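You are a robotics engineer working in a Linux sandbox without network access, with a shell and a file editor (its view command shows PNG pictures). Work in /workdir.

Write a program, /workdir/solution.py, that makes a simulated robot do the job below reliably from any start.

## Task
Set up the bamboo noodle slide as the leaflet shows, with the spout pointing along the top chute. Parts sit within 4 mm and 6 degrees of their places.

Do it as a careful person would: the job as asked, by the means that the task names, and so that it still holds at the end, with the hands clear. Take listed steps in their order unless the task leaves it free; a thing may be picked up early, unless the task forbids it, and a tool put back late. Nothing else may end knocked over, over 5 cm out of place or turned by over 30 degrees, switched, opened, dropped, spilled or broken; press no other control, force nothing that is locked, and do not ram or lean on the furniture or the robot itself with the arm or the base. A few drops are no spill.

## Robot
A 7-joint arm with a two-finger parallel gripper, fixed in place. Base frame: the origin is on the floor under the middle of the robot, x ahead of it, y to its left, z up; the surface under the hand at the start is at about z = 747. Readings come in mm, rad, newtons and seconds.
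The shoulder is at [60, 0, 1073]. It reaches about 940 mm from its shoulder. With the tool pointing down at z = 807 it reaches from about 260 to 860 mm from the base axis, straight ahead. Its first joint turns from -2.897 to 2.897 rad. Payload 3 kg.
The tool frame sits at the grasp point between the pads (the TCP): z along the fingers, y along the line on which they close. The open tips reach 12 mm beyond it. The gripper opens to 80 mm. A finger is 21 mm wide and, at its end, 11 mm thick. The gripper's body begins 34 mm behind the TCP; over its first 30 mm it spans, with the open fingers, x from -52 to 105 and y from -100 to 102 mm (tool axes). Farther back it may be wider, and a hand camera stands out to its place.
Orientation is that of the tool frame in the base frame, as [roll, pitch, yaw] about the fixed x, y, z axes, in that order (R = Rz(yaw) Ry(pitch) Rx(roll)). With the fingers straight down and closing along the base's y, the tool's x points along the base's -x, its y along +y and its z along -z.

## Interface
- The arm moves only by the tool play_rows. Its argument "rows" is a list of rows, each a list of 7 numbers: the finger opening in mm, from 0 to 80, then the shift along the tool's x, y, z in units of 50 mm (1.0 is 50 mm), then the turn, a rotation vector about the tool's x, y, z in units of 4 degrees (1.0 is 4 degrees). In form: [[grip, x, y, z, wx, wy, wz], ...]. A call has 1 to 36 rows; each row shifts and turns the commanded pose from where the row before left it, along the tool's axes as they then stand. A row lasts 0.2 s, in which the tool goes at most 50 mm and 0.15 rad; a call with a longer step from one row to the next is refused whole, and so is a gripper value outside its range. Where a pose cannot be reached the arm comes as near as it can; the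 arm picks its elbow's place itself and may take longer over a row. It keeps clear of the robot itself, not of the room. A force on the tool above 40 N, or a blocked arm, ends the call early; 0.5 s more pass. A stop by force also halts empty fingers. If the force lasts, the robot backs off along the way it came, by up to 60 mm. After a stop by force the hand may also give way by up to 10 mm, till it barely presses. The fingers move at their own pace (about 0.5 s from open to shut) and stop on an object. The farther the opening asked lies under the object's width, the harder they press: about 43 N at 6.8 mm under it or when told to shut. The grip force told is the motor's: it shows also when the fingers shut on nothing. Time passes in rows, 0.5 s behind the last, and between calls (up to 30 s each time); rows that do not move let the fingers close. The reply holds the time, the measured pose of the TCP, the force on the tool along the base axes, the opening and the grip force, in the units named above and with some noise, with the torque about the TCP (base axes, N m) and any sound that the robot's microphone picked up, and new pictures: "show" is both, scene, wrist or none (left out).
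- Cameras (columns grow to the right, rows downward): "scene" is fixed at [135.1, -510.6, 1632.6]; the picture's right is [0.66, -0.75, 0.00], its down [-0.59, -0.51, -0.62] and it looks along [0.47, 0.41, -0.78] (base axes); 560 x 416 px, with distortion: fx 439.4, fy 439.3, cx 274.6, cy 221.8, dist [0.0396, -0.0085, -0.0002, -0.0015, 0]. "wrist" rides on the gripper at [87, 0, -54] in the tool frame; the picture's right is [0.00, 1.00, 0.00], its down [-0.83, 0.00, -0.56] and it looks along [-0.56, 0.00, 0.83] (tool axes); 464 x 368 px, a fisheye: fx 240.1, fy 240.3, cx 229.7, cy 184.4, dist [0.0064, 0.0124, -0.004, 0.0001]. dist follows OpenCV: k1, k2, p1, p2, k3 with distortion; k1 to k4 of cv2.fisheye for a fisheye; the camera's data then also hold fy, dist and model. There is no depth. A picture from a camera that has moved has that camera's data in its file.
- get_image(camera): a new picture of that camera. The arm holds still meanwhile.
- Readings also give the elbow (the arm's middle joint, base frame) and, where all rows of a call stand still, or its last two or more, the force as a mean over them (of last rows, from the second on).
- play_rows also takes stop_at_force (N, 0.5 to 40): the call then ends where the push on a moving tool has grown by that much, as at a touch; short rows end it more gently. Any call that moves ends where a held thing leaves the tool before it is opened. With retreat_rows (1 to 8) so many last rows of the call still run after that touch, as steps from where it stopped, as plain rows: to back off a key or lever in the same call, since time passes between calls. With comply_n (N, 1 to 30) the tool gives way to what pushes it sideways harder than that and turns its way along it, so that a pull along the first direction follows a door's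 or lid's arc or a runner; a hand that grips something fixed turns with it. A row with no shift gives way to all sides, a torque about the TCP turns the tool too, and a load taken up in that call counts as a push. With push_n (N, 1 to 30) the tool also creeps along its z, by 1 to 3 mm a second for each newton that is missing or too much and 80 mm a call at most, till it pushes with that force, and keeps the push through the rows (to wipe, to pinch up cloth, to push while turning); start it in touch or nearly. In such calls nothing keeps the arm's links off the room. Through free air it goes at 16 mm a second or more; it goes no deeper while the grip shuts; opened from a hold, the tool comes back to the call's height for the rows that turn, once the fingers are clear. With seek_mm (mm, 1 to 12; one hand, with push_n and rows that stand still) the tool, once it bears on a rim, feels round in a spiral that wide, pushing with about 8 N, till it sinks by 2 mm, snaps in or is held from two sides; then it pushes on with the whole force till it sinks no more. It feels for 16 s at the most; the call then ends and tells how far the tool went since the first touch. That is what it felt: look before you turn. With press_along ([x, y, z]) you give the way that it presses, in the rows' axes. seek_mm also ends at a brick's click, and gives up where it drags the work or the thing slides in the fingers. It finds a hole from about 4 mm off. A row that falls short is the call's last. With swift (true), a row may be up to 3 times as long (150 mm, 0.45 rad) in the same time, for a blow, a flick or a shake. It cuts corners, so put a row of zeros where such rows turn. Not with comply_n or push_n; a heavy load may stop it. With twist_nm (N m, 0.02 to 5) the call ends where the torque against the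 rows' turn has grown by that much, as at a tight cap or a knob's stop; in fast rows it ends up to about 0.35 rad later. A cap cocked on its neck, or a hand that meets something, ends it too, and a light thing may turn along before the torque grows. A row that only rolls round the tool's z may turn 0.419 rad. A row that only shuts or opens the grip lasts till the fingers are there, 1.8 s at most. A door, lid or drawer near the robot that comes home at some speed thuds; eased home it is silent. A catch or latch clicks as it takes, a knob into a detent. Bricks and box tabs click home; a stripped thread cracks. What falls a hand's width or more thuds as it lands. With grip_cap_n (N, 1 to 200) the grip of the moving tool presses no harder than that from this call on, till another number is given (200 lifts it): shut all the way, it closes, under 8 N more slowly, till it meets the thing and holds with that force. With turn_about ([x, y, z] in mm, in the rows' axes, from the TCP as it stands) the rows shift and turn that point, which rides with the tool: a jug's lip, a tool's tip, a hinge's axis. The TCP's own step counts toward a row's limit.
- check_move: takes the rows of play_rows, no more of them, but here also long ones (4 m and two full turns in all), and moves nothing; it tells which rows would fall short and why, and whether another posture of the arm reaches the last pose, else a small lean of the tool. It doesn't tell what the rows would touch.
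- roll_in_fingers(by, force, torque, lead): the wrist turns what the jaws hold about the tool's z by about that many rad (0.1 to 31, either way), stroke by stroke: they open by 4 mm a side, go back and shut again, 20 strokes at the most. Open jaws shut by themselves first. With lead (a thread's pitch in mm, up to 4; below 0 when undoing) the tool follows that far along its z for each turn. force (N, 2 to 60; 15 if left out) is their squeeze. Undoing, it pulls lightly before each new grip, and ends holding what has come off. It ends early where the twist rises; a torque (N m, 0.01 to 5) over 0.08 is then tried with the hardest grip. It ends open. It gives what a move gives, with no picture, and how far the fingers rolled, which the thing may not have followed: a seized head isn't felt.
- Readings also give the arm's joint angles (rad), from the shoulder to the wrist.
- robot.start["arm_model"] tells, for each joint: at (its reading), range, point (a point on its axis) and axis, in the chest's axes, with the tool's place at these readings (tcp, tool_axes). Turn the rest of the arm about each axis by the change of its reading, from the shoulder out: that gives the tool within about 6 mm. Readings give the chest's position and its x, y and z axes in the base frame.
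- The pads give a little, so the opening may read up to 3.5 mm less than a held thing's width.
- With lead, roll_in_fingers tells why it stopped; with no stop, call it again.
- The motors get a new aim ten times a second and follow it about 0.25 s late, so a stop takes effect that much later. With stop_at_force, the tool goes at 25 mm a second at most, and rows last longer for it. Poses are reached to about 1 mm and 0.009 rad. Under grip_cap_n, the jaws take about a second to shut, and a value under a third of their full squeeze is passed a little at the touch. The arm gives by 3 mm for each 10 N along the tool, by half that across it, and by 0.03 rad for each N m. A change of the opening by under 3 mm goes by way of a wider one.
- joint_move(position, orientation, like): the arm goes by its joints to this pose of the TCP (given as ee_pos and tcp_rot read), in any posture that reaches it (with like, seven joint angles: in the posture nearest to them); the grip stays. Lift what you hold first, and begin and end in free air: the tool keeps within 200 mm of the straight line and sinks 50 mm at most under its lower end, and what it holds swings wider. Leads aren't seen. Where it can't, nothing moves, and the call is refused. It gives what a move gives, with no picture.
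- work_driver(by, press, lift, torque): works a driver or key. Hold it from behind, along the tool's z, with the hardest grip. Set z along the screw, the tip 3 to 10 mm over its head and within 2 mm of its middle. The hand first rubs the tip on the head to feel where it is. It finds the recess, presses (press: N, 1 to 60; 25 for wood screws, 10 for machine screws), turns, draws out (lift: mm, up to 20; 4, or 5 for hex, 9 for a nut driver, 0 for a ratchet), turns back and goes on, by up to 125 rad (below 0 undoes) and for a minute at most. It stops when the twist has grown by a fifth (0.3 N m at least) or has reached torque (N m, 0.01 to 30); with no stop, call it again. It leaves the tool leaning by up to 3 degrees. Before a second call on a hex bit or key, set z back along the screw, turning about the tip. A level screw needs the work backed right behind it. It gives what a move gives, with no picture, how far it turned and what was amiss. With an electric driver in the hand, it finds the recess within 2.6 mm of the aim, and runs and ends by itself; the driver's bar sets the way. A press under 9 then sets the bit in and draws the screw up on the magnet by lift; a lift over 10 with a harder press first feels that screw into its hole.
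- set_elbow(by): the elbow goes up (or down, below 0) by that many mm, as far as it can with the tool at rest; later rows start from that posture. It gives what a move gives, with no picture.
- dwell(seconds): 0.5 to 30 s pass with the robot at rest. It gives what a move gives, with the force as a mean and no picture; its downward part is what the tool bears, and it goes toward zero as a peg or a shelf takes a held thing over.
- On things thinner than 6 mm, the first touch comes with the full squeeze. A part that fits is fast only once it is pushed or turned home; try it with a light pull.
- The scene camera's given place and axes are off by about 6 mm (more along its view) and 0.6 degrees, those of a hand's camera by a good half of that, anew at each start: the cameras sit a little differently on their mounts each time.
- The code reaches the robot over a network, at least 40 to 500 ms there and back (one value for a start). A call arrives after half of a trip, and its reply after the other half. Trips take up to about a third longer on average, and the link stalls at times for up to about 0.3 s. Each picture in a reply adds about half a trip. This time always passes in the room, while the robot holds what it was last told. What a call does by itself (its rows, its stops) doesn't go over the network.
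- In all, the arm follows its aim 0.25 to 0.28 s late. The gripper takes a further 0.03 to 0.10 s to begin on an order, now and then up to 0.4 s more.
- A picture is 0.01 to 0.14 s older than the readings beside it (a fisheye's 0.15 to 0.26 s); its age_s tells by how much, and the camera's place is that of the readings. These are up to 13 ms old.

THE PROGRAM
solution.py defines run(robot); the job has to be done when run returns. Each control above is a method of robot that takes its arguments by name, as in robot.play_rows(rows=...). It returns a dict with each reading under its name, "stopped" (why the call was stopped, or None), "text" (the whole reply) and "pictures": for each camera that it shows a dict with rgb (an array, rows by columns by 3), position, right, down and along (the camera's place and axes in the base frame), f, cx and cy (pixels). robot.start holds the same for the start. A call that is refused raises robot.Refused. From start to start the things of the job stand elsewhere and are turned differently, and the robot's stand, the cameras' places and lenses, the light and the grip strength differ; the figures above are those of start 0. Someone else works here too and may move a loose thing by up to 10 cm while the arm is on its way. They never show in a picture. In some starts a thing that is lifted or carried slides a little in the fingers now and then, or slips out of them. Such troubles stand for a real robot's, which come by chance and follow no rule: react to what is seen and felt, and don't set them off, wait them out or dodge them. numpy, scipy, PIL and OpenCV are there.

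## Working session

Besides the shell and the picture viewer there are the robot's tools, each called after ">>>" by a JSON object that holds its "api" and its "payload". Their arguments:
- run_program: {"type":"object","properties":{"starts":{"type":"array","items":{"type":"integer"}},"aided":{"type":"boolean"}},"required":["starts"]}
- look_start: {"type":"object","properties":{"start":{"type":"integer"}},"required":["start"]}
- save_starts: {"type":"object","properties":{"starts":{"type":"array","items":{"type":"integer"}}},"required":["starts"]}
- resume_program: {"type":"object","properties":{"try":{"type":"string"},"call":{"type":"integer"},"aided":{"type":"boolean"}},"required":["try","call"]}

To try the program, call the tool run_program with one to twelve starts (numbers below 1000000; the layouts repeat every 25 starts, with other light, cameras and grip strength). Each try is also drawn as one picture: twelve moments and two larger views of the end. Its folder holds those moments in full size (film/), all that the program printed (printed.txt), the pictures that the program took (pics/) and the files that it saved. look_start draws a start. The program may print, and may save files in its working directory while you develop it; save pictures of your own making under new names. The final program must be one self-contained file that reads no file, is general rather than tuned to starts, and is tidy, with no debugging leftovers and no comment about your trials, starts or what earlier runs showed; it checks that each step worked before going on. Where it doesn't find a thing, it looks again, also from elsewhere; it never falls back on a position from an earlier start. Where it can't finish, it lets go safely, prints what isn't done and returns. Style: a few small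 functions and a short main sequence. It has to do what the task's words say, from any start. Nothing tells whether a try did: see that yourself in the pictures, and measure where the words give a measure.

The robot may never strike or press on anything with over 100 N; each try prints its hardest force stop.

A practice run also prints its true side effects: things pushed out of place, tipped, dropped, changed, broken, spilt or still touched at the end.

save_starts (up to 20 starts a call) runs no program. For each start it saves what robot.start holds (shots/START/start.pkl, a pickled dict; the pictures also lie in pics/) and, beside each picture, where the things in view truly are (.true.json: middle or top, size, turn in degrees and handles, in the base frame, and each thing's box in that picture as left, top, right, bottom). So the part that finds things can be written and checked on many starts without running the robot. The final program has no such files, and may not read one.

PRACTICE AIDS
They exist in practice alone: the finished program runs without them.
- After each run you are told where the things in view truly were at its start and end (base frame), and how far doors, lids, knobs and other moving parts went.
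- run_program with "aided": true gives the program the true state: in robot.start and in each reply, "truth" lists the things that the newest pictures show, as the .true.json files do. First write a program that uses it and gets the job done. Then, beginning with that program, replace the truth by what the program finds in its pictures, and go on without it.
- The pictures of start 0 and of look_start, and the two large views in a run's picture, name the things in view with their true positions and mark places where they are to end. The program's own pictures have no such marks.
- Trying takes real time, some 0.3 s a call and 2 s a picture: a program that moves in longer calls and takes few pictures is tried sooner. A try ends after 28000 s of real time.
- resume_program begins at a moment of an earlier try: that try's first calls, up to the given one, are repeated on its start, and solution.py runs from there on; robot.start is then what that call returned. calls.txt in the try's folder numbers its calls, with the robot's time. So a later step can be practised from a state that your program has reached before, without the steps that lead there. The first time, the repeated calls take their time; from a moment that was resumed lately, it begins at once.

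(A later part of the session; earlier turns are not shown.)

```bash
cd /workdir && cat src/g_job.py
```

```text
# ---------------------------------------------------------------- moving a part

HOVER = 55.0
# Where to try after a miss, as seen from the camera: farther, nearer, and to the sides.
NUDGES = [(0, 0), (0, 0), (2.5, 0), (-2.5, 0), (0, 2.5), (0, -2.5), (5, 0), (-5, 0)]


def sight(part, view, bench):
    """Brings a part's place up to date from a close picture."""
    seen = refit(part, [view], bench)
    if seen.support < CLEAR:
        seen = best_of([seen, settle(part, [view], bench.things(part), UPRIGHT)])
    if seen.support < FAINT:
        bench.lose(part)
        raise Mishap(f"the {part.shape.name} isn't where it was")
    part.T = seen.thing.T


def pick(arm, bench, move):
    """Grips a part, looking again on the way down, and lifts it."""
    part, grip = move.part, inv(move.part.T) @ move.pick
    arm.opening = move.hold.opening
    if not arm.cross(shifted(move.pick, UP * HOVER), bench.things()):
        raise Mishap(f"no free way to the {part.shape.name}")
    for height in (HOVER, HOVER / 2):
        sight(part, arm.look(shifted(part.T @ grip, UP * height)), bench)
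    sight(part, arm.look(part.T @ grip, 4, stop_at_force=8), bench)
    if norm((part.T @ grip - arm.T)[:3, 3]) > 2.5:
        arm.move(part.T @ grip, 3, stop_at_force=8)
    askew = untwist(inv(arm.T) @ part.T @ grip) * [1, 0, 1, 0, 1, 0]
    arm.jaws(0)
    if abs(arm.width - move.hold.width + 1.5) > 3 or arm.width < 1.5:
        arm.jaws(move.hold.opening)
        bench.lose(part)
        raise Mishap(f"the {part.shape.name} isn't between the fingers")
    arm.load = Thing(part.shape, twist(askew) @ inv(grip))
    arm.move(shifted(arm.T, UP * 30), 8)


def measure(arm, bench, part, view):
    """Finds how the part sits in the fingers, where it may have slid down or swung."""
    def fitted(T):
        return fit(Thing(part.shape, T), [view], bench.things(part), IN_HAND, (5, 3, 2, 1), view.tool)

    seen = fitted(view.tool @ arm.load.T)
    if seen.support < 0.55:
        slid = [fitted(shifted(view.tool @ pose(pitch=swing * DEG) @ arm.load.T, -UP * drop))
                for drop, swing in product(range(-6, 25, 6), range(-24, 25, 6))]
        best = fitted(best_of(slid).thing.T)
        seen = best if best.support > 1.15 * seen.support else seen
    if seen.support < FAINT:
        raise Mishap(f"the {part.shape.name} can't be seen in the fingers")
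    part.T, arm.load.T = seen.thing.T, inv(view.tool) @ seen.thing.T


def bring_over(arm, bench, part, hold, target, above):
    """Carries the held part to above its target, with the hand turned where it has room."""
    others = bench.things(part)
    for _ in range(3):
        hold = hold._replace(T=inv(arm.load.T))
        _, gap, stand = best_stand(target, part.shape, hold, cloud(others), lift_height(target, others))
        if gap < 1 or not arm.cross(shifted(stand, UP * (above + 20)), others):
            raise Mishap(f"no room to set the {part.shape.name} down")
        measure(arm, bench, part, arm.look())
        slide = untwist(arm.load.T @ hold.T)
        if norm(slide[:3]) < 6 and norm(slide[3:]) < 4 * DEG:
            return stand @ inv(hold.T)
    raise Mishap(f"the {part.shape.name} keeps sliding")


def align(arm, bench, part, spot, above):
    """Lowers the held part to just over a spot in the board's frame, seeing both in one picture.

    Gives the tool's pose that seats the part.
    """
    target = bench.board.T @ spot
    for extra in (12, 6, 2, 0, 0):
        view = arm.look(shifted(target @ inv(arm.load.T), UP * (above + extra)), 20)
        measure(arm, bench, part, view)
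        target = bench.follow_board([view]) @ spot
        error = untwist(inv(part.T) @ shifted(target, UP * (above + extra)))
        if extra < 10 and norm(error[:2]) < 1 and norm(error[3:]) < 0.012:
            break
    return target @ inv(arm.load.T)


def insert(arm, seated, slack):
    """Feeds the held part down by touch, giving way to the socket's chamfer. Tells whether it got there."""
    for _ in range(3):
        arm.play(arm.line(shifted(arm.aim, UP * (seated[2, 3] - 4 - arm.aim[2, 3])), 2), stop_at_force=5, comply_n=1.5)
        if arm.width < 1.5:
            raise Mishap("the part slipped out")
        height = arm.T[2, 3]
        if height - seated[2, 3] < slack:
            return True
        arm.play([], still=12, push_n=7, comply_n=1.5, press_along=(-arm.T[2, :3]).tolist())
        if height - arm.T[2, 3] < 1.5:
            break
    return False


def seen_seated(arm, bench, part, spot):
    """A chute can reach its depth with one foot still on top of a peg."""
    view = arm.look()
    measure(arm, bench, part, view)
    return sits(part, bench.follow_board([view]) @ spot)


def put(arm, bench, part, hold, target):
    """Sets the held part into its place, lets go and looks at it."""
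    socket = target[2, 3] > TABLE_Z + 2 and target[2, 2] > 0.9
    stacked = target[2, 3] > TABLE_Z + 50
    above = 18 if stacked else 24
    spot = inv(bench.board.T) @ bring_over(arm, bench, part, hold, target, above)
    for nudge in NUDGES:
        aside = pose(yaw=heading(inv(bench.board.T) @ arm.T @ DOWNWARD))[:3, :2] @ nudge
        if insert(arm, align(arm, bench, part, shifted(spot, aside), above), 4 if socket else 8):
            if not stacked or seen_seated(arm, bench, part, spot):
                break
        arm.play(arm.line(shifted(arm.T, UP * 20), 4), comply_n=2)
    else:
        raise Mishap(f"the {part.shape.name} doesn't go in")
    arm.load, part.T = None, bench.board.T @ spot
    arm.jaws(hold.opening)
    view = arm.look(shifted(arm.T, UP * HOVER), 12)
    bench.follow_board([view])
    sight(part, view, bench)
    if sits(part, bench.board.T @ spot):
        part.T = bench.board.T @ spot


def let_go(arm):
    """Lowers whatever the fingers still hold until it rests, opens them and lifts the hand."""
    if arm.load and arm.width > 1.5:
        arm.play(arm.line(shifted(arm.T, UP * (TABLE_Z + 15 - arm.T[2, 3])), 3), stop_at_force=4)
        arm.jaws(min(80.0, arm.width + 14))
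    arm.load = None
    arm.play(arm.line(shifted(arm.T, UP * 40), 10))


def take_back(arm, bench, move, origin):
    """Returns a held part to where it was picked up: by sight if that works, else by touch."""
    part = move.part
    with suppress(Mishap):
        if arm.width > 1.5:
            put(arm, bench, part, move.hold, origin)
    with suppress(Mishap):
        if arm.load and arm.width > 1.5:
            arm.cross(shifted(move.pick, UP * HOVER), bench.things(part))
    if arm.load:
        part.T = arm.T @ arm.load.T
        bench.lose(part)
        let_go(arm)


def carry(arm, bench, move):
    """Takes a part to its target. If that fails, it goes back where it was or is noted as lost."""
    part, origin = move.part, move.part.T
    part.moves += 1
    try:
        pick(arm, bench, move)
        origin = part.T
        put(arm, bench, part, move.hold, move.target)
    except Mishap:
        if arm.load:
            take_back(arm, bench, move, origin)
        if part not in bench.lost:
            part.failed_holds += (move.hold.T,)
        raise


# ---------------------------------------------------------------- choosing the next move

PATIENCE = 12  # moves and mishaps in a row that finish no step
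TIGHT, ROOMY = 1, 7  # gaps round the hand that will just do, and that are enough


def free_spots(bench, shape, others, lying=False):
    """Poses in which a part can wait, on the open table or else in the holder; the roomiest first."""
    rest = rests(shape, [90], [0])[0] if lying else np.eye(4)
    turns = range(0, 360, 30) if lying else range(0, 360, 45) if shape in TURN_MATTERS else [0]
    few, nearest, spots = apply(rest, shape.points[::len(shape.points) // 16]), KDTree(cloud(others)[:, :2]), []
    for x, y, turn in product(range(-560, 561, 40), range(-120, 401, 40), turns):
        at = apply(bench.board.T, (x, y, 0))
        T = pose(at, np.arctan2(at[1], at[0]) + turn * DEG)
        own = apply(T, few)[:, :2]
        gap = nearest.query(own, distance_upper_bound=130)[0].min()
        if gap > 30 and all(cv2.pointPolygonTest(bench.extent, p, True) > 25 for p in own.tolist()):
            spots.append((min(gap, 130) - 0.25 * abs(norm(at[:2]) - 600), turn, T @ rest))
    chosen = {turn: [] for turn in turns}
    for _, turn, T in sorted(spots, key=lambda spot: -spot[0]):
        if all(norm(T[:3, 3] - at) > 70 for at in chosen[turn]) and len(chosen[turn]) < 16:
            chosen[turn].append(T[:3, 3])
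            yield T
    if shape in POSTS and not lying:
        yield from (T for T in bench.slots if all(norm(t.T[:3, 3] - T[:3, 3]) > 20 or t.shape is HOLDER for t in others))


def gap_of(chain):
    return min(move.gap for move in chain)


def first_roomy(chains):
    """The first chain of plans with enough room, or else the roomiest that will do, or None."""
    tight = []
    for chain in chains:
        if gap_of(chain) >= ROOMY:
            return chain
        tight += [chain] * int(gap_of(chain) >= TIGHT)
    return max(tight, key=gap_of, default=None)


def ways(bench, part, target, others):
    """Chains of plans that take a part to a target or, if there is none or the part lies, stand it on the table."""
    to, fallen = planner(part, others, rough=True), lies(part) and can_roll(part.shape)
    if target is not None:
        yield [planner(part, others)(target)]
    if to(part.T).gap < TIGHT:
        return
    if target is None or fallen:
        yield from ([to(spot)] for spot in free_spots(bench, part.shape, others))
    if target is not None or fallen:
        for spot in free_spots(bench, part.shape, others, fallen):
            onward = planner(Thing(part.shape, spot), others)(pose((*spot[:2, 3], TABLE_Z)) if fallen else target)
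            if onward.gap >= TIGHT:
                yield [to(spot), onward]


def in_the_way(thing, chain):
    points = cloud([thing])
    return any(hand_room([move.pick, move.place], move.hold.opening, points).min() < min(move.gap, ROOMY) - 0.01
               or distance(placed(move.part.shape.solids, move.target), points).min() < 30
               or covered(move.part.T, move.part.shape, [thing]) for move in chain)


def blockers(bench, part, target):
    """The few things that keep a part from its target, and the chain of plans that works without them."""
    built, others, found = list(filter(None, bench.placed())), list(bench.fixtures), []
    chain = first_roomy(ways(bench, part, target, others))
    loose = sorted((t for t in bench.parts if t not in built), key=lambda t: (-t.moves, t.shape.height))
    for thing in built + loose:
        if chain and thing is not part:
            other = first_roomy(ways(bench, part, target, others + [thing])) if in_the_way(thing, chain) else chain
            if other and (thing in built or gap_of(other) > min(gap_of(chain), ROOMY) - 2):
                chain, others = other, others + [thing]
            else:
                found.append(thing)
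    return (built[-1:] if set(found) & set(built) else found[::-1]), chain


def ways_to_make_room(bench, part, target, depth=2):
    """Plans that move aside what blocks a part, or what blocks that in turn. Steps are undone from the last."""
    found, chain = blockers(bench, part, target)
    for thing in found:
        others = bench.things(thing)
        to = planner(thing, others, rough=True)
        yield from ([to(spot)] for spot in free_spots(bench, thing.shape, others)
                    if not in_the_way(Thing(thing.shape, spot), chain))
    for thing in found * (depth > 1):
        yield from ways_to_make_room(bench, thing, None, depth - 1)


def strays(part):
    """Whether a loose part has tipped or come to rest on top of something."""
    return part.T[2, 2] < 0.99 or part.T[2, 3] > TABLE_Z + HOLDER_FLOOR + 2.5


def next_move(bench):
    """The plan for the first step that isn't done, or for what has to be moved before it."""
    built = bench.placed()
    shape, spot = STEPS[built.index(None)]
    loose, target = [t for t in bench.parts if t not in built], bench.board.T @ spot
    part = max((t for t in loose if t.shape is shape or strays(t)),
               key=lambda t: (strays(t), t.shape is shape and min(planner(t, bench.things(t))(target).gap, 20)))
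    target = target if part.shape is shape else None
    chain = first_roomy(one_after_another(ways(bench, part, target, bench.things(part)),
                                          ways_to_make_room(bench, part, target)))
    if not chain:
        raise Defeat(f"no way to move the {part.shape.name}")
    return chain[0]


def build(arm, bench):
    """Does the first step that isn't done, again and again, until all are and a last look agrees."""
    in_doubt, most_done, rounds_left = False, 0, PATIENCE
    while rounds_left:
        try:
            if in_doubt:
                in_doubt = False
                review(bench, look_at(arm, spots_of(bench.board, ROUNDS[0]), bench.things()))
            while bench.lost:
                find_again(arm, bench, max(bench.lost, key=lambda t: t.shape.size))
            if None in bench.placed():
                carry(arm, bench, next_move(bench))
            else:
                review(bench, look_at(arm, spots_of(bench.board, OVER_BOARD), bench.things()))
                if not bench.lost:
                    return
        except Mishap as mishap:
            print(f"Trying again: {mishap}")
            in_doubt = not bench.lost
        done = len(STEPS) - bench.placed().count(None)
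        most_done, rounds_left = max(most_done, done), PATIENCE if done > most_done else rounds_left - 1
    raise Defeat("no headway")


def run(robot):
    arm, bench = Arm(robot), None
    try:
        bench = survey(arm)
        build(arm, bench)
        print("The slide is set up.")
    except (Defeat, Mishap, robot.Refused) as reason:
        placed = bench.placed() if bench else [None] * len(STEPS)
        undone = [shape.name for (shape, _), part in zip(STEPS, placed) if part is None]
        print(f"Stopped: {reason}. Not set up: {', '.join(undone) or 'nothing, but the last look failed'}.")
        with suppress(robot.Refused):
            let_go(arm)
```

```bash
cd /workdir && cat src/a_model.py src/b_view.py
```

```text
"""Sets up the bamboo noodle slide in the leaflet's order.

Parts are found by fitting their outlines to the hand camera's pictures. Each is gripped where the
hand has room, measured in the fingers, fed into its place by touch and looked at again.
Lengths are in mm, angles in rad, and a pose is a 4 x 4 matrix in the base frame.
"""
from collections import Counter, namedtuple
from contextlib import suppress
from dataclasses import dataclass
from functools import cache
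from itertools import chain as one_after_another, islice, product

import cv2
import numpy as np
from numpy.linalg import inv, norm
from scipy.spatial import KDTree
from scipy.spatial.transform import Rotation

# ---------------------------------------------------------------- geometry

UP = np.array([0.0, 0.0, 1.0])
DEG = np.pi / 180


def pose(at=(0, 0, 0), yaw=0.0, pitch=0.0, roll=0.0):
    T = np.eye(4)
    T[:3, :3] = Rotation.from_euler("xyz", [roll, pitch, yaw]).as_matrix()
    T[:3, 3] = at
    return T


def twist(six):
    """The pose made of a shift and a rotation vector."""
    T = pose(six[:3])
    T[:3, :3] = Rotation.from_rotvec(six[3:]).as_matrix()
    return T


def untwist(T):
    return np.r_[T[:3, 3], Rotation.from_matrix(T[:3, :3]).as_rotvec()]


def shifted(T, by):
    out = T.copy()
    out[..., :3, 3] += by
    return out


def apply(T, points):
    return np.asarray(points, float) @ T[:3, :3].T + T[:3, 3]


def unit(v):
    return v / (norm(v, axis=-1, keepdims=True) + 1e-9)


def heading(T):
    return np.arctan2(T[1, 0], T[0, 0])


def wrap(angle):
    return (angle + np.pi) % (2 * np.pi) - np.pi


def dot(a, b):
    return (a * b).sum(axis=-1)


def angle_between(a, b):
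    return np.arccos(np.clip(dot(unit(a), unit(b)), -1, 1))


def spaced(lo, hi, step):
    """Middles of equal cells that fill a range."""
    n = max(1, round((hi - lo) / step))
    return lo + (np.arange(n) + 0.5) * (hi - lo) / n


# A solid is a box, cut down to the space between two cylinders about its own z axis.
Solid = namedtuple("Solid", "T lo hi outer inner wall cap")
NO_LIMIT = 1e4


def box(lo, hi, colour=None, T=np.eye(4)):
    return Solid(T, np.array(lo, float), np.array(hi, float), NO_LIMIT, 0.0, colour, colour)


def tube(outer, inner, z0, z1, wall=None, cap=None, T=np.eye(4), cut=NO_LIMIT):
    lo, hi = [-min(cut, outer), -outer, z0], [outer, outer, z1]
    return Solid(T, np.array(lo, float), np.array(hi, float), outer, inner, wall, cap)


def placed(solids, T):
    return [s._replace(T=T @ s.T) for s in solids]


def distance(solids, points):
    """Distance of each point from the nearest solid, below zero inside one."""
    best = np.full(len(points), np.inf)
    for s in solids:
        p = s.T[:3, :3].T @ (points - s.T[:3, 3]).T
        d = np.maximum(s.lo[:, None] - p, p - s.hi[:, None])
        if s.outer < NO_LIMIT:
            r = np.hypot(p[0], p[1])
            d[0] = np.maximum(d[0], np.maximum(r - s.outer, s.inner - r) if s.inner else r - s.outer)
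            d[1] = -NO_LIMIT
        best = np.minimum(best, norm(np.maximum(d, 0), axis=0) + np.minimum(d.max(axis=0), 0))
    return best


def hidden(solids, eye, points):
    """Which points have a solid between them and the eye."""
    length = norm(points - eye, axis=1)
    rays = (points - eye) / length[:, None]
    covered = np.zeros(len(points), bool)
    for s in solids:
        o, d = (eye - s.T[:3, 3]) @ s.T[:3, :3], s.T[:3, :3].T @ rays.T + 1e-9
        a, b = (s.lo - o)[:, None] / d, (s.hi - o)[:, None] / d
        t0, t1 = np.maximum(np.minimum(a, b).max(axis=0), 0), np.minimum(np.maximum(a, b).min(axis=0), length - 1)
        if (t1 <= t0).all():
            continue
        flat = d[0] ** 2 + d[1] ** 2
        middle = -(o[:2] @ d[:2]) / flat
        miss = o[:2] @ o[:2] - flat * middle ** 2
        halves = [np.sqrt(np.maximum(r * r - miss, 0) / flat) for r in (s.outer - 0.4, s.inner)]
        chords = [np.maximum(np.minimum(t1, middle + h) - np.maximum(t0, middle - h), 0) for h in halves]
        covered |= chords[0] - chords[1] > 0.5
    return covered


# ---------------------------------------------------------------- the things

# Colours as log(green / red), log(blue / green), both taken against the board's, with their
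# spreads, and whether such a face may also end where it gets darker, or lighter.
PINE, CREAM, GREEN, STRAW, CEDAR, PEG, PAPER, GLOSS, WALNUT = range(9)
COLOURS = np.array([[0.00, 0.00, 0.11, 0.16, 1, 0],
                    [0.05, -0.06, 0.10, 0.20, 1, 0],
                    [0.25, -0.58, 0.15, 0.32, 0, 0],
                    [-0.06, -0.30, 0.08, 0.17, 1, 0],
                    [-0.18, -0.12, 0.14, 0.18, 1, 0],
                    [-0.07, -0.08, 0.11, 0.20, 1, 0],
                    [0.09, 0.16, 0.07, 0.12, 1, 0],
                    [0.27, -0.38, 0.14, 0.45, 1, 1],
                    [-0.15, -0.03, 0.08, 0.14, 1, 1]])


def ring_rows(radius, z, inward, normal, colour, step, centre=(0, 0)):
    """Outline rows along a circle; the two directions are given as (outward, upward) parts."""
    a = spaced(0, 2 * np.pi, min(step / radius, 0.4))
    out = np.c_[np.cos(a), np.sin(a), 0 * a]
    return np.c_[out * radius + [*centre, z], out * inward[0] + UP * inward[1],
                 out * normal[0] + UP * normal[1], 0 * a + colour]


def face_rows(s, axis, side, step):
    """Outline rows along the four borders of one face of a box."""
    rows, axes, ends = [], np.eye(3), {-1: s.lo, 1: s.hi}
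    for across, end in product({0, 1, 2} - {axis}, (-1, 1)):
        along = 3 - axis - across
        for t in spaced(s.lo[along], s.hi[along], step):
            p = axes[axis] * ends[side] + axes[across] * ends[end] + axes[along] * t
            rows.append(np.r_[p, -end * axes[across], side * axes[axis], s.cap])
    return np.array(rows)


def outline(s, step):
    """A solid's sharp borders: point, direction into the face, the face's normal, its colour."""
    rows = [np.zeros((0, 10))]
    if s.outer == NO_LIMIT and s.cap is not None:
        rows.append(face_rows(s, 2, 1, step))
    elif s.outer < NO_LIMIT:
        for z, side in ((s.lo[2], -1), (s.hi[2], 1)):
            if s.wall is not None:
                rows.append(ring_rows(s.outer, z, (0, -side), (1, 0), s.wall, step))
            for radius, way in ((s.outer, -1), (s.inner, 1)):
                if radius and s.cap is not None:
                    rows.append(ring_rows(radius, z, (way, 0), (0, side), s.cap, step))
    return turned_rows(s.T, np.vstack(rows))


def turned_rows(T, rows):
    R = T[:3, :3].T
    return np.hstack([apply(T, rows[:, :3]), rows[:, 3:6] @ R, rows[:, 6:9] @ R, rows[:, 9:]])


def flanks(s, eye, step):
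    """Outline rows along the two lines where a round wall turns away from the eye."""
    e = apply(inv(s.T), eye)
    away = norm(e[:2])
    if s.wall is None or away - s.outer < 0.2 * max(e[2] - s.hi[2], s.lo[2] - e[2], 1):
        return np.zeros((0, 10))
    zs = spaced(s.lo[2], s.hi[2], step)
    side = np.repeat([-1, 1], len(zs))
    a = np.arctan2(e[1], e[0]) + side * np.arccos(s.outer / away)
    x, y, o = np.cos(a), np.sin(a), 0 * a
    rows = np.transpose([x * s.outer, y * s.outer, np.tile(zs, 2), -x, -y, o, side * y, -side * x, o, o + s.wall])
    return turned_rows(s.T, rows)


def skin(s, step):
    """Points spread over a solid's outside."""
    lines = [np.linspace(a, b, int((b - a) / step) + 2) for a, b in zip(s.lo, s.hi)]
    if s.outer == NO_LIMIT:
        p = np.array(list(product(*lines)))
        return apply(s.T, p[((p == s.lo) | (p == s.hi)).any(axis=1)])
    a = np.linspace(0, 2 * np.pi, 4 * int(s.outer * 1.6 / step + 2), endpoint=False)
    rings = [(s.outer, z) for z in lines[2]] + [(s.inner, s.hi[2])] * bool(s.inner)
    p = np.vstack([np.c_[r * np.cos(a), r * np.sin(a), 0 * a + z] for r, z in rings])
    return apply(s.T, p[p[:, 0] >= s.lo[0] - 1e-6])


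class Shape:
    """A kind of thing. Its origin is the middle of its foot and its z points up."""

    def __init__(self, name, solids, step=3.0, coarse=7.0, extra=()):
        self.name, self.solids, self.step = name, solids, step
        rows = np.vstack([outline(s, step) for s in solids] + list(extra))
        self.rows = rows[distance(solids, rows[:, :3] + 0.5 * rows[:, 3:6] + 0.5 * rows[:, 6:9]) > 0]
        self.points = np.vstack([skin(s, coarse) for s in solids])
        self.height = self.points[:, 2].max()
        self.middle = UP * self.height / 2
        self.size = norm(self.points - self.middle, axis=1).max()


TABLE_Z, BOARD_THICK, BOARD_BEVEL = 747.0, 26.0, 1.4
POST_RADIUS, PEG_LENGTH = 13.0, 12.0
CHUTE_SLOPE, CHUTE_RIM = 3.45 * DEG, 52.5


def post_shape(name, height):
    shoulder = height - PEG_LENGTH
    node = np.arange(35, shoulder, 46)[-1]
    solids = [tube(POST_RADIUS, 0, 0, shoulder, GREEN, GLOSS),
              tube(5, 0, shoulder, height - 1, PEG), tube(4.4, 0, shoulder, height, None, PEG)]
    return Shape(name + " post", solids,
                 extra=[ring_rows(13.6, node + 0.7 * side, (0, side), (1, 0), GLOSS, 3) for side in (-1, 1)])


def cup_shape(name, height, *more):
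    return Shape(name, [tube(24, 20, 0, height, GREEN, CREAM), tube(22, 0, -0.55, 5), *more])


def chute_shape(name, length, feet, cut=4):
    """Water runs along x, from the closed end to the open one."""
    end, rim = length / 2, pose((1.4, 0, CHUTE_RIM), pitch=CHUTE_SLOPE)
    axis, closed_end = rim @ pose(-UP * cut, pitch=90 * DEG), pose(apply(rim, (-end, 0, 0)) - UP * cut, pitch=90 * DEG)
    arcs = [(axis, ring_rows(20, end, (0, -1), (-1, 0), CREAM, 3)),
            (axis, ring_rows(24, end, (-1, 0), (0, 1), CREAM, 3)),
            (closed_end, ring_rows(24.5, 0, (-1, 0), (0, -1), CREAM, 3))]
    solids = [tube(24, 20, -end + 2, end, T=axis, cut=cut), tube(20, 0, -end + 3, -end + 7, T=axis, cut=cut),
              box((-end, -24, -1), (end, -20, 0), CREAM, rim), box((-end, 20, -1), (end, 24, 0), CREAM, rim),
              box((-end + 3, -20, -1), (-end + 7, 20, 0), CREAM, rim)]
    solids += [box((x - 14, -25, 0), (x + 14, 25, 30 - x * CHUTE_SLOPE)) for x in (-feet, feet)]
    return Shape(name, solids, step=4.0, extra=[turned_rows(T, rows[rows[:, 0] > 0]) for T, rows in arcs])


TUB = Shape("tub", [tube(52, 47.2, 0, 50, None, CEDAR), tube(50, 0, 0, 6)])
SIEVE = Shape("sieve", [tube(56, 52, 28, 42, STRAW, STRAW), tube(44, 38, 14, 28), tube(37, 0, 0, 14)])
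CUP = cup_shape("dipping cup", 55)
SPOUT_CUP = cup_shape("spout cup", 78, tube(5, 0, 24, 62, STRAW, STRAW, pose(UP * 32.5, pitch=97 * DEG)))
SHORTEST, SHORT, TALL, TALLEST = POSTS = [
    post_shape(*kind) for kind in (("shortest", 70), ("short", 116), ("tall", 162), ("tallest", 212))]
LONG_CHUTE, SHORT_CHUTE = CHUTES = chute_shape("long chute", 270, 60), chute_shape("short chute", 170, 40)
TURN_MATTERS = (*CHUTES, SPOUT_CUP)

TABLE = Shape("table", [box((-600, -350, -1), (600, 350, 0), WALNUT)], step=15.0, coarse=100.0)
HOLES = ([(-125, -55, 53), (-20, 3, 25), (60, 3, 25)]
         + [(x, y, 13.5) for x, y in ((-20, -70), (100, -70), (145, -15), (145, 65), (60, 75), (-60, 75), (-170, 75))])
BOARD = Shape("board", [box((-200, -120, 0), (200, 120, BOARD_THICK - BOARD_BEVEL), PINE)], step=8.0, coarse=10.0,
              extra=[ring_rows(r, BOARD_THICK - BOARD_BEVEL, (1, 0), (0, 1), PINE, 5.0, (x, y)) for x, y, r in HOLES])
HOLDER, HOLDER_FLOOR = Shape("holder", [box((-195, -24, 0), (195, 24, 20))], coarse=10.0), 4.0
HOLDER_SLOTS = [pose((x, 0, HOLDER_FLOOR)) for x in range(-168, 169, 56)]
LEAFLET_LEAN, LEAFLET_SLANT = 28 * DEG, 297.0
LEAFLET = Shape("leaflet", [box((-210, 0, -2), (210, LEAFLET_SLANT, 0), PAPER, pose(roll=90 * DEG - LEAFLET_LEAN))],
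                step=8.0, coarse=12.0)


def fingers(opening):
    """The two fingers in the tool frame, thicker towards their roots."""
    parts = []
    for side, (z0, z1, thick) in product((-1, 1), ((0, 12, 12), (-12, 0, 17), (-23, -12, 22), (-34, -23, 27))):
        y0, y1 = sorted((side * opening / 2, side * (opening / 2 + thick)))
        parts.append(box((-10.5, y0, z0), (10.5, y1, z1)))
    return parts


PALM_SEEN = box((-23, -102, -55), (23, 102, -36))
HAND = [box((-23, -102, -55), (23, 102, -34)), box((-32, -102, -105), (32, 102, -55)), box((-53, -18, -92), (-20, 18, -45)),
        box((72, -14, -80), (108, 14, -40)), box((20, -6, -105), (90, 6, -60)),
        box((-44, -92, -150), (44, 92, -105)), tube(52, 0, -290, -105)]

# The leaflet's steps: the part, its place on the board, its height over the sockets' floor and its turn.
SOCKET_FLOOR = 8.0
STEPS = [(shape, pose((x, y, SOCKET_FLOOR + z), turn * DEG)) for shape, x, y, z, turn in (
    (TUB, -125, -55, 0, 0), (SIEVE, -125, -55, 22, 0), (CUP, -20, 3, 0, 0), (CUP, 60, 3, 0, 0),
    (SHORTEST, -20, -70, 0, 0), (SHORTEST, 100, -70, 0, 0), (SHORT, 145, -15, 0, 0), (SHORT, 145, 65, 0, 0),
    (TALL, 60, 75, 0, 0), (TALL, -60, 75, 0, 0), (TALLEST, -170, 75, 0, 0),
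    (LONG_CHUTE, 40, -70, 58, 180), (SHORT_CHUTE, 145, 25, 104, -90), (LONG_CHUTE, 0, 75, 150, 0),
    (SPOUT_CUP, -170, 75, 200, 0))]


# ---------------------------------------------------------------- pictures

@dataclass(eq=False)
class Thing:
    shape: Shape
    T: np.ndarray
    moves: int = 0
    failed_holds: tuple = ()

    def solids(self):
        return placed(self.shape.solids, self.T)

    def points(self):
        return apply(self.T, self.shape.points)

    def middle(self):
        return apply(self.T, self.shape.middle)


class Camera:
    """What is learnt about one camera: the error of its mount and the board's colour in it."""

    def __init__(self):
        self.mount, self.tint = np.eye(4), np.array([-0.11, -0.25], np.float32)


def tool_pose(reading):
    roll, pitch, yaw = reading["tcp_rot"]
    return pose(reading["ee_pos"], yaw, pitch, roll)


class View:
    """One picture, with the hand as it stood then."""

    def __init__(self, reading, name, camera):
        self.lens, self.camera, self.tool = reading["pictures"][name], camera, tool_pose(reading)
        self.given = pose(self.lens["position"])
        self.given[:3, :3] = Rotation.from_matrix(
            np.transpose([self.lens[k] for k in ("right", "down", "along")])).as_matrix()
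        self.rgb = cv2.GaussianBlur(self.lens["rgb"].astype(np.float32), (0, 0), 0.6)
        self.fisheye = self.lens["model"] == "fisheye"
        self.hand = placed(fingers(reading["gripper_width"]) + ([PALM_SEEN] if self.fisheye else HAND), self.tool)

    @property
    def T(self):
        return self.given @ self.camera.mount

    def project(self, points):
        T, lens, k = self.T, self.lens, self.lens["dist"]
        x, y, z = np.moveaxis((points - T[:3, 3]) @ T[:3, :3], -1, 0)
        if self.fisheye:
            r = np.hypot(x, y) + 1e-9
            a = np.arctan2(r, z)
            scale = a * np.polyval([k[3], k[2], k[1], k[0], 1], a * a) / r
            u, v = x * scale, y * scale
        else:
            x, y = (np.clip(c / np.maximum(z, 1), -1.2, 1.2) for c in (x, y))
            r = x * x + y * y
            scale = np.polyval([k[4], k[1], k[0], 1], r) + 2 * (k[2] * y + k[3] * x)
            u, v = x * scale + k[3] * r, y * scale + k[2] * r
        return np.stack([u * lens["f"] + lens["cx"], v * lens["fy"] + lens["cy"]], -1)

    def inside(self, uv):
        half = np.array(self.rgb.shape[1::-1]) / 2
        framed = (np.abs(uv - half) < half - 4).all(axis=-1)
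        return framed & (norm(uv - half, axis=-1) < 245) if self.fisheye else framed

    def sees(self, points, solids=()):
        seen = self.inside(self.project(points))
        seen[seen] = ~hidden([*self.hand, *solids], self.T[:3, 3], points[seen])
        return seen

    def sample(self, uv):
        """Colours at a two-dimensional array of picture points."""
        return cv2.remap(self.rgb, uv.astype(np.float32), None, cv2.INTER_LINEAR, borderMode=cv2.BORDER_REPLICATE)

    def likeness(self, rgb, colour):
        """How well colours suit the given kind, from 0 to 1."""
        c = COLOURS[colour]
        off = (chroma(rgb) - self.camera.tint - c[..., :2]) / c[..., 2:4]
        return np.exp(-0.5 * (off ** 2).sum(axis=-1) ** 2 / 2)


def chroma(rgb):
    return np.diff(np.log(rgb + 4), axis=-1)


def visible_rows(thing, view, solids):
    eye = view.T[:3, 3]
    round_walls = [s for s in thing.solids() if s.outer < NO_LIMIT]
    rows = turned_rows(thing.T, thing.shape.rows)
    sights = eye - rows[:, :3]
    rows = rows[dot(unit(sights), rows[:, 6:9]) > np.clip(norm(sights, axis=1) / 1200, 0.07, 0.2)]
    rows = np.vstack([rows] + [flanks(s, eye, thing.shape.step) for s in round_walls])
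    return rows[view.sees(rows[:, :3], thing.solids() + solids)]


def find_edges(view, rows, reach):
    """Looks across the outline for each row's edge, up to reach (mm) away.

    Gives how far off it lies (px), how clear it is, and how that offset follows the point (px / mm).
    """
    p, inward, colour = rows[:, :3], rows[:, 3:6], rows[:, 9].astype(int)[:, None]
    uv = view.project(p)
    slopes = np.stack([view.project(p + 0.1 * e) - uv for e in np.eye(3)], -1) / 0.1
    across = unit(np.einsum("nij,nj->ni", slopes, np.cross(inward, rows[:, 6:9]))[:, ::-1] * [1, -1])
    follow = np.einsum("ni,nij->nj", across, slopes)
    outward = -np.sign((follow * inward).sum(axis=1))[:, None]
    across, follow = across * outward, follow * outward
    spread = np.clip(reach * norm(follow, axis=1), 1.5, 30)[:, None]
    steps = np.arange(-np.ceil(spread.max()) - 2.5, np.ceil(spread.max()) + 2.6, 0.5)
    line = view.sample(uv[:, None] + across[:, None] * steps[:, None])
    change = norm(line[:, 4:-2] - line[:, 2:-4], axis=2)
    before, peak, after = change[:, :-2], change[:, 1:-1], change[:, 2:]
    own, other, steps = line[:, 1:-7], line[:, 7:-1], steps[4:-4]
    light, dark = own.mean(axis=2) + 10, other.mean(axis=2) + 10
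    shade = np.maximum(COLOURS[colour, 4] * (1 - dark / light), COLOURS[colour, 5] * (1 - light / dark))
    differs = np.maximum(1 - view.likeness(other, colour), np.minimum(8 * shade, 1))
    clear = np.tanh(12 * peak / (light + dark + 60)) * view.likeness(own, colour) * differs
    clear *= (peak >= before) & (peak > after) & (np.abs(steps) <= spread)
    pick = np.arange(len(p)), (clear * np.exp(-(steps / spread) ** 2)).argmax(axis=1)
    fine = 0.25 * (after - before)[pick] / np.maximum((2 * peak - before - after)[pick], 1e-6)
    return steps[pick[1]] + np.clip(fine, -0.25, 0.25), clear[pick], follow


def edge_terms(thing, view, solids, reach):
    """The outline's points, their offsets, weights and slopes, and how well each is borne out."""
    rows = visible_rows(thing, view, solids)
    if not len(rows):
        return rows, np.zeros(0), np.zeros(0), np.zeros((0, 3)), np.zeros(0)
    offset, clear, follow = find_edges(view, rows, reach)
    slack = np.maximum(0.4 * reach * norm(follow, axis=1), 0.6)
    weight = clear / (1 + (offset / slack) ** 2)
    near = np.abs(offset) < np.maximum(1.2, 0.9 * norm(follow, axis=1))
    return rows, offset, weight, follow, near * np.minimum(2 * clear, 1)


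def slopes_about(T, rows, follow):
    """How the offsets follow a twist of the frame T."""
    R = T[:3, :3]
    return np.c_[follow @ R, np.cross(rows[:, :3] - T[:3, 3], follow) @ R]


def solids_near(things, spot, radius):
    return [s for t in things if norm(t.middle() - spot) < radius + t.shape.size for s in t.solids()]


def support(thing, rows, borne):
    """The share of an outline that the pictures bear out; each colour counts, and each end of a chute."""
    own = turned_rows(inv(thing.T), rows)
    across = np.abs(np.cross(own[:, 3:6], own[:, 6:9])[:, 0]) < 0.5
    kinds = np.where(across & (thing.shape in CHUTES), np.sign(own[:, 0]) - 2, rows[:, 9])
    shares = [borne[kinds == kind].mean() + 0.02 for kind in np.unique(kinds)]
    weights = [np.sqrt((kinds == kind).sum()) * (3 if kind < 0 else 1) for kind in np.unique(kinds)]
    return float(np.exp(np.average(np.log(shares), weights=weights))) if len(rows) >= 12 else 0.0


ON_TABLE = np.array([30, 30, 0.01, 1e-4, 1e-4, 0.5])
UPRIGHT = np.array([3, 3, 1, 1e-4, 1e-4, 0.5])
STANDING = np.array([5, 5, 1, 0.004, 0.004, 0.02])
IN_HAND = np.array([2, 1.5, 2, 0.008, 0.02, 0.008])
LEANING = np.array([3, 3, 2, 0.03, 0.03, 0.1])
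ANYHOW = np.array([30, 30, 5, 0.1, 0.1, 0.5])
Fit = namedtuple("Fit", "thing support count merit")


def fit(thing, views, others=(), play=ON_TABLE, reaches=(8, 5, 3, 2, 1), pivot=None):
    """Moves a thing onto its edges. Play is how far it may be off along and about the pivot's axes."""
    pivot = pose(thing.middle()) if pivot is None else pivot
    solids, grip, state = solids_near(others, thing.middle(), 200), inv(pivot) @ thing.T, np.zeros(6)
    for reach in (*reaches, reaches[-1]):
        frame = pivot @ twist(state)
        guess = Thing(thing.shape, frame @ grip)
        rows, offset, weight, follow, borne = map(
            np.concatenate, zip(*[edge_terms(guess, v, solids, reach) for v in views]))
        J = slopes_about(frame, rows, follow)
        step = np.linalg.solve(J.T * weight @ J + np.diag(play ** -2.0), J.T * weight @ offset - state / play ** 2)
        state = untwist(twist(state) @ twist(step))
    share = support(guess, rows, borne)
    return Fit(Thing(thing.shape, pivot @ twist(state) @ grip), share, len(rows), share * borne.sum())


def best_of(fits):
    return max(fits, key=lambda f: f.merit, default=Fit(None, 0.0, 0, 0.0))


def calibrate(board, views, others=(), reaches=(10, 7, 4, 2, 1.5, 1, 1), board_play=ON_TABLE):
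    """Finds the board's place and the error of one camera's mount together."""
    camera, solids = views[0].camera, [s for t in others for s in t.solids()]
    play = np.r_[board_play, 3, 3, 3, 0.01, 0.01, 0.01]
    for reach in reaches:
        H = np.diag(play ** -2.0)
        g = -np.r_[np.zeros(6), untwist(camera.mount)] / play ** 2
        for view in views:
            rows, offset, weight, follow, _ = edge_terms(board, view, solids, reach)
            J = np.c_[slopes_about(board.T, rows, follow), -slopes_about(view.T, rows, follow)]
            H, g = H + J.T * weight @ J, g + J.T * weight @ offset
        step = np.linalg.solve(H, g)
        board.T, camera.mount = board.T @ twist(step[:6]), camera.mount @ twist(step[6:])


def learn_tint(board, views):
    spots = apply(board.T, [(x, y, BOARD_THICK) for x in range(-120, 121, 20) for y in (42, 103)])
    colours = np.vstack([v.sample(v.project(spots)[None])[0][v.sees(spots)] for v in views])
    colours = colours[colours[:, 0] < 235]
    if len(colours) > 10:
        views[0].camera.tint = np.median(chroma(colours), axis=0)
```

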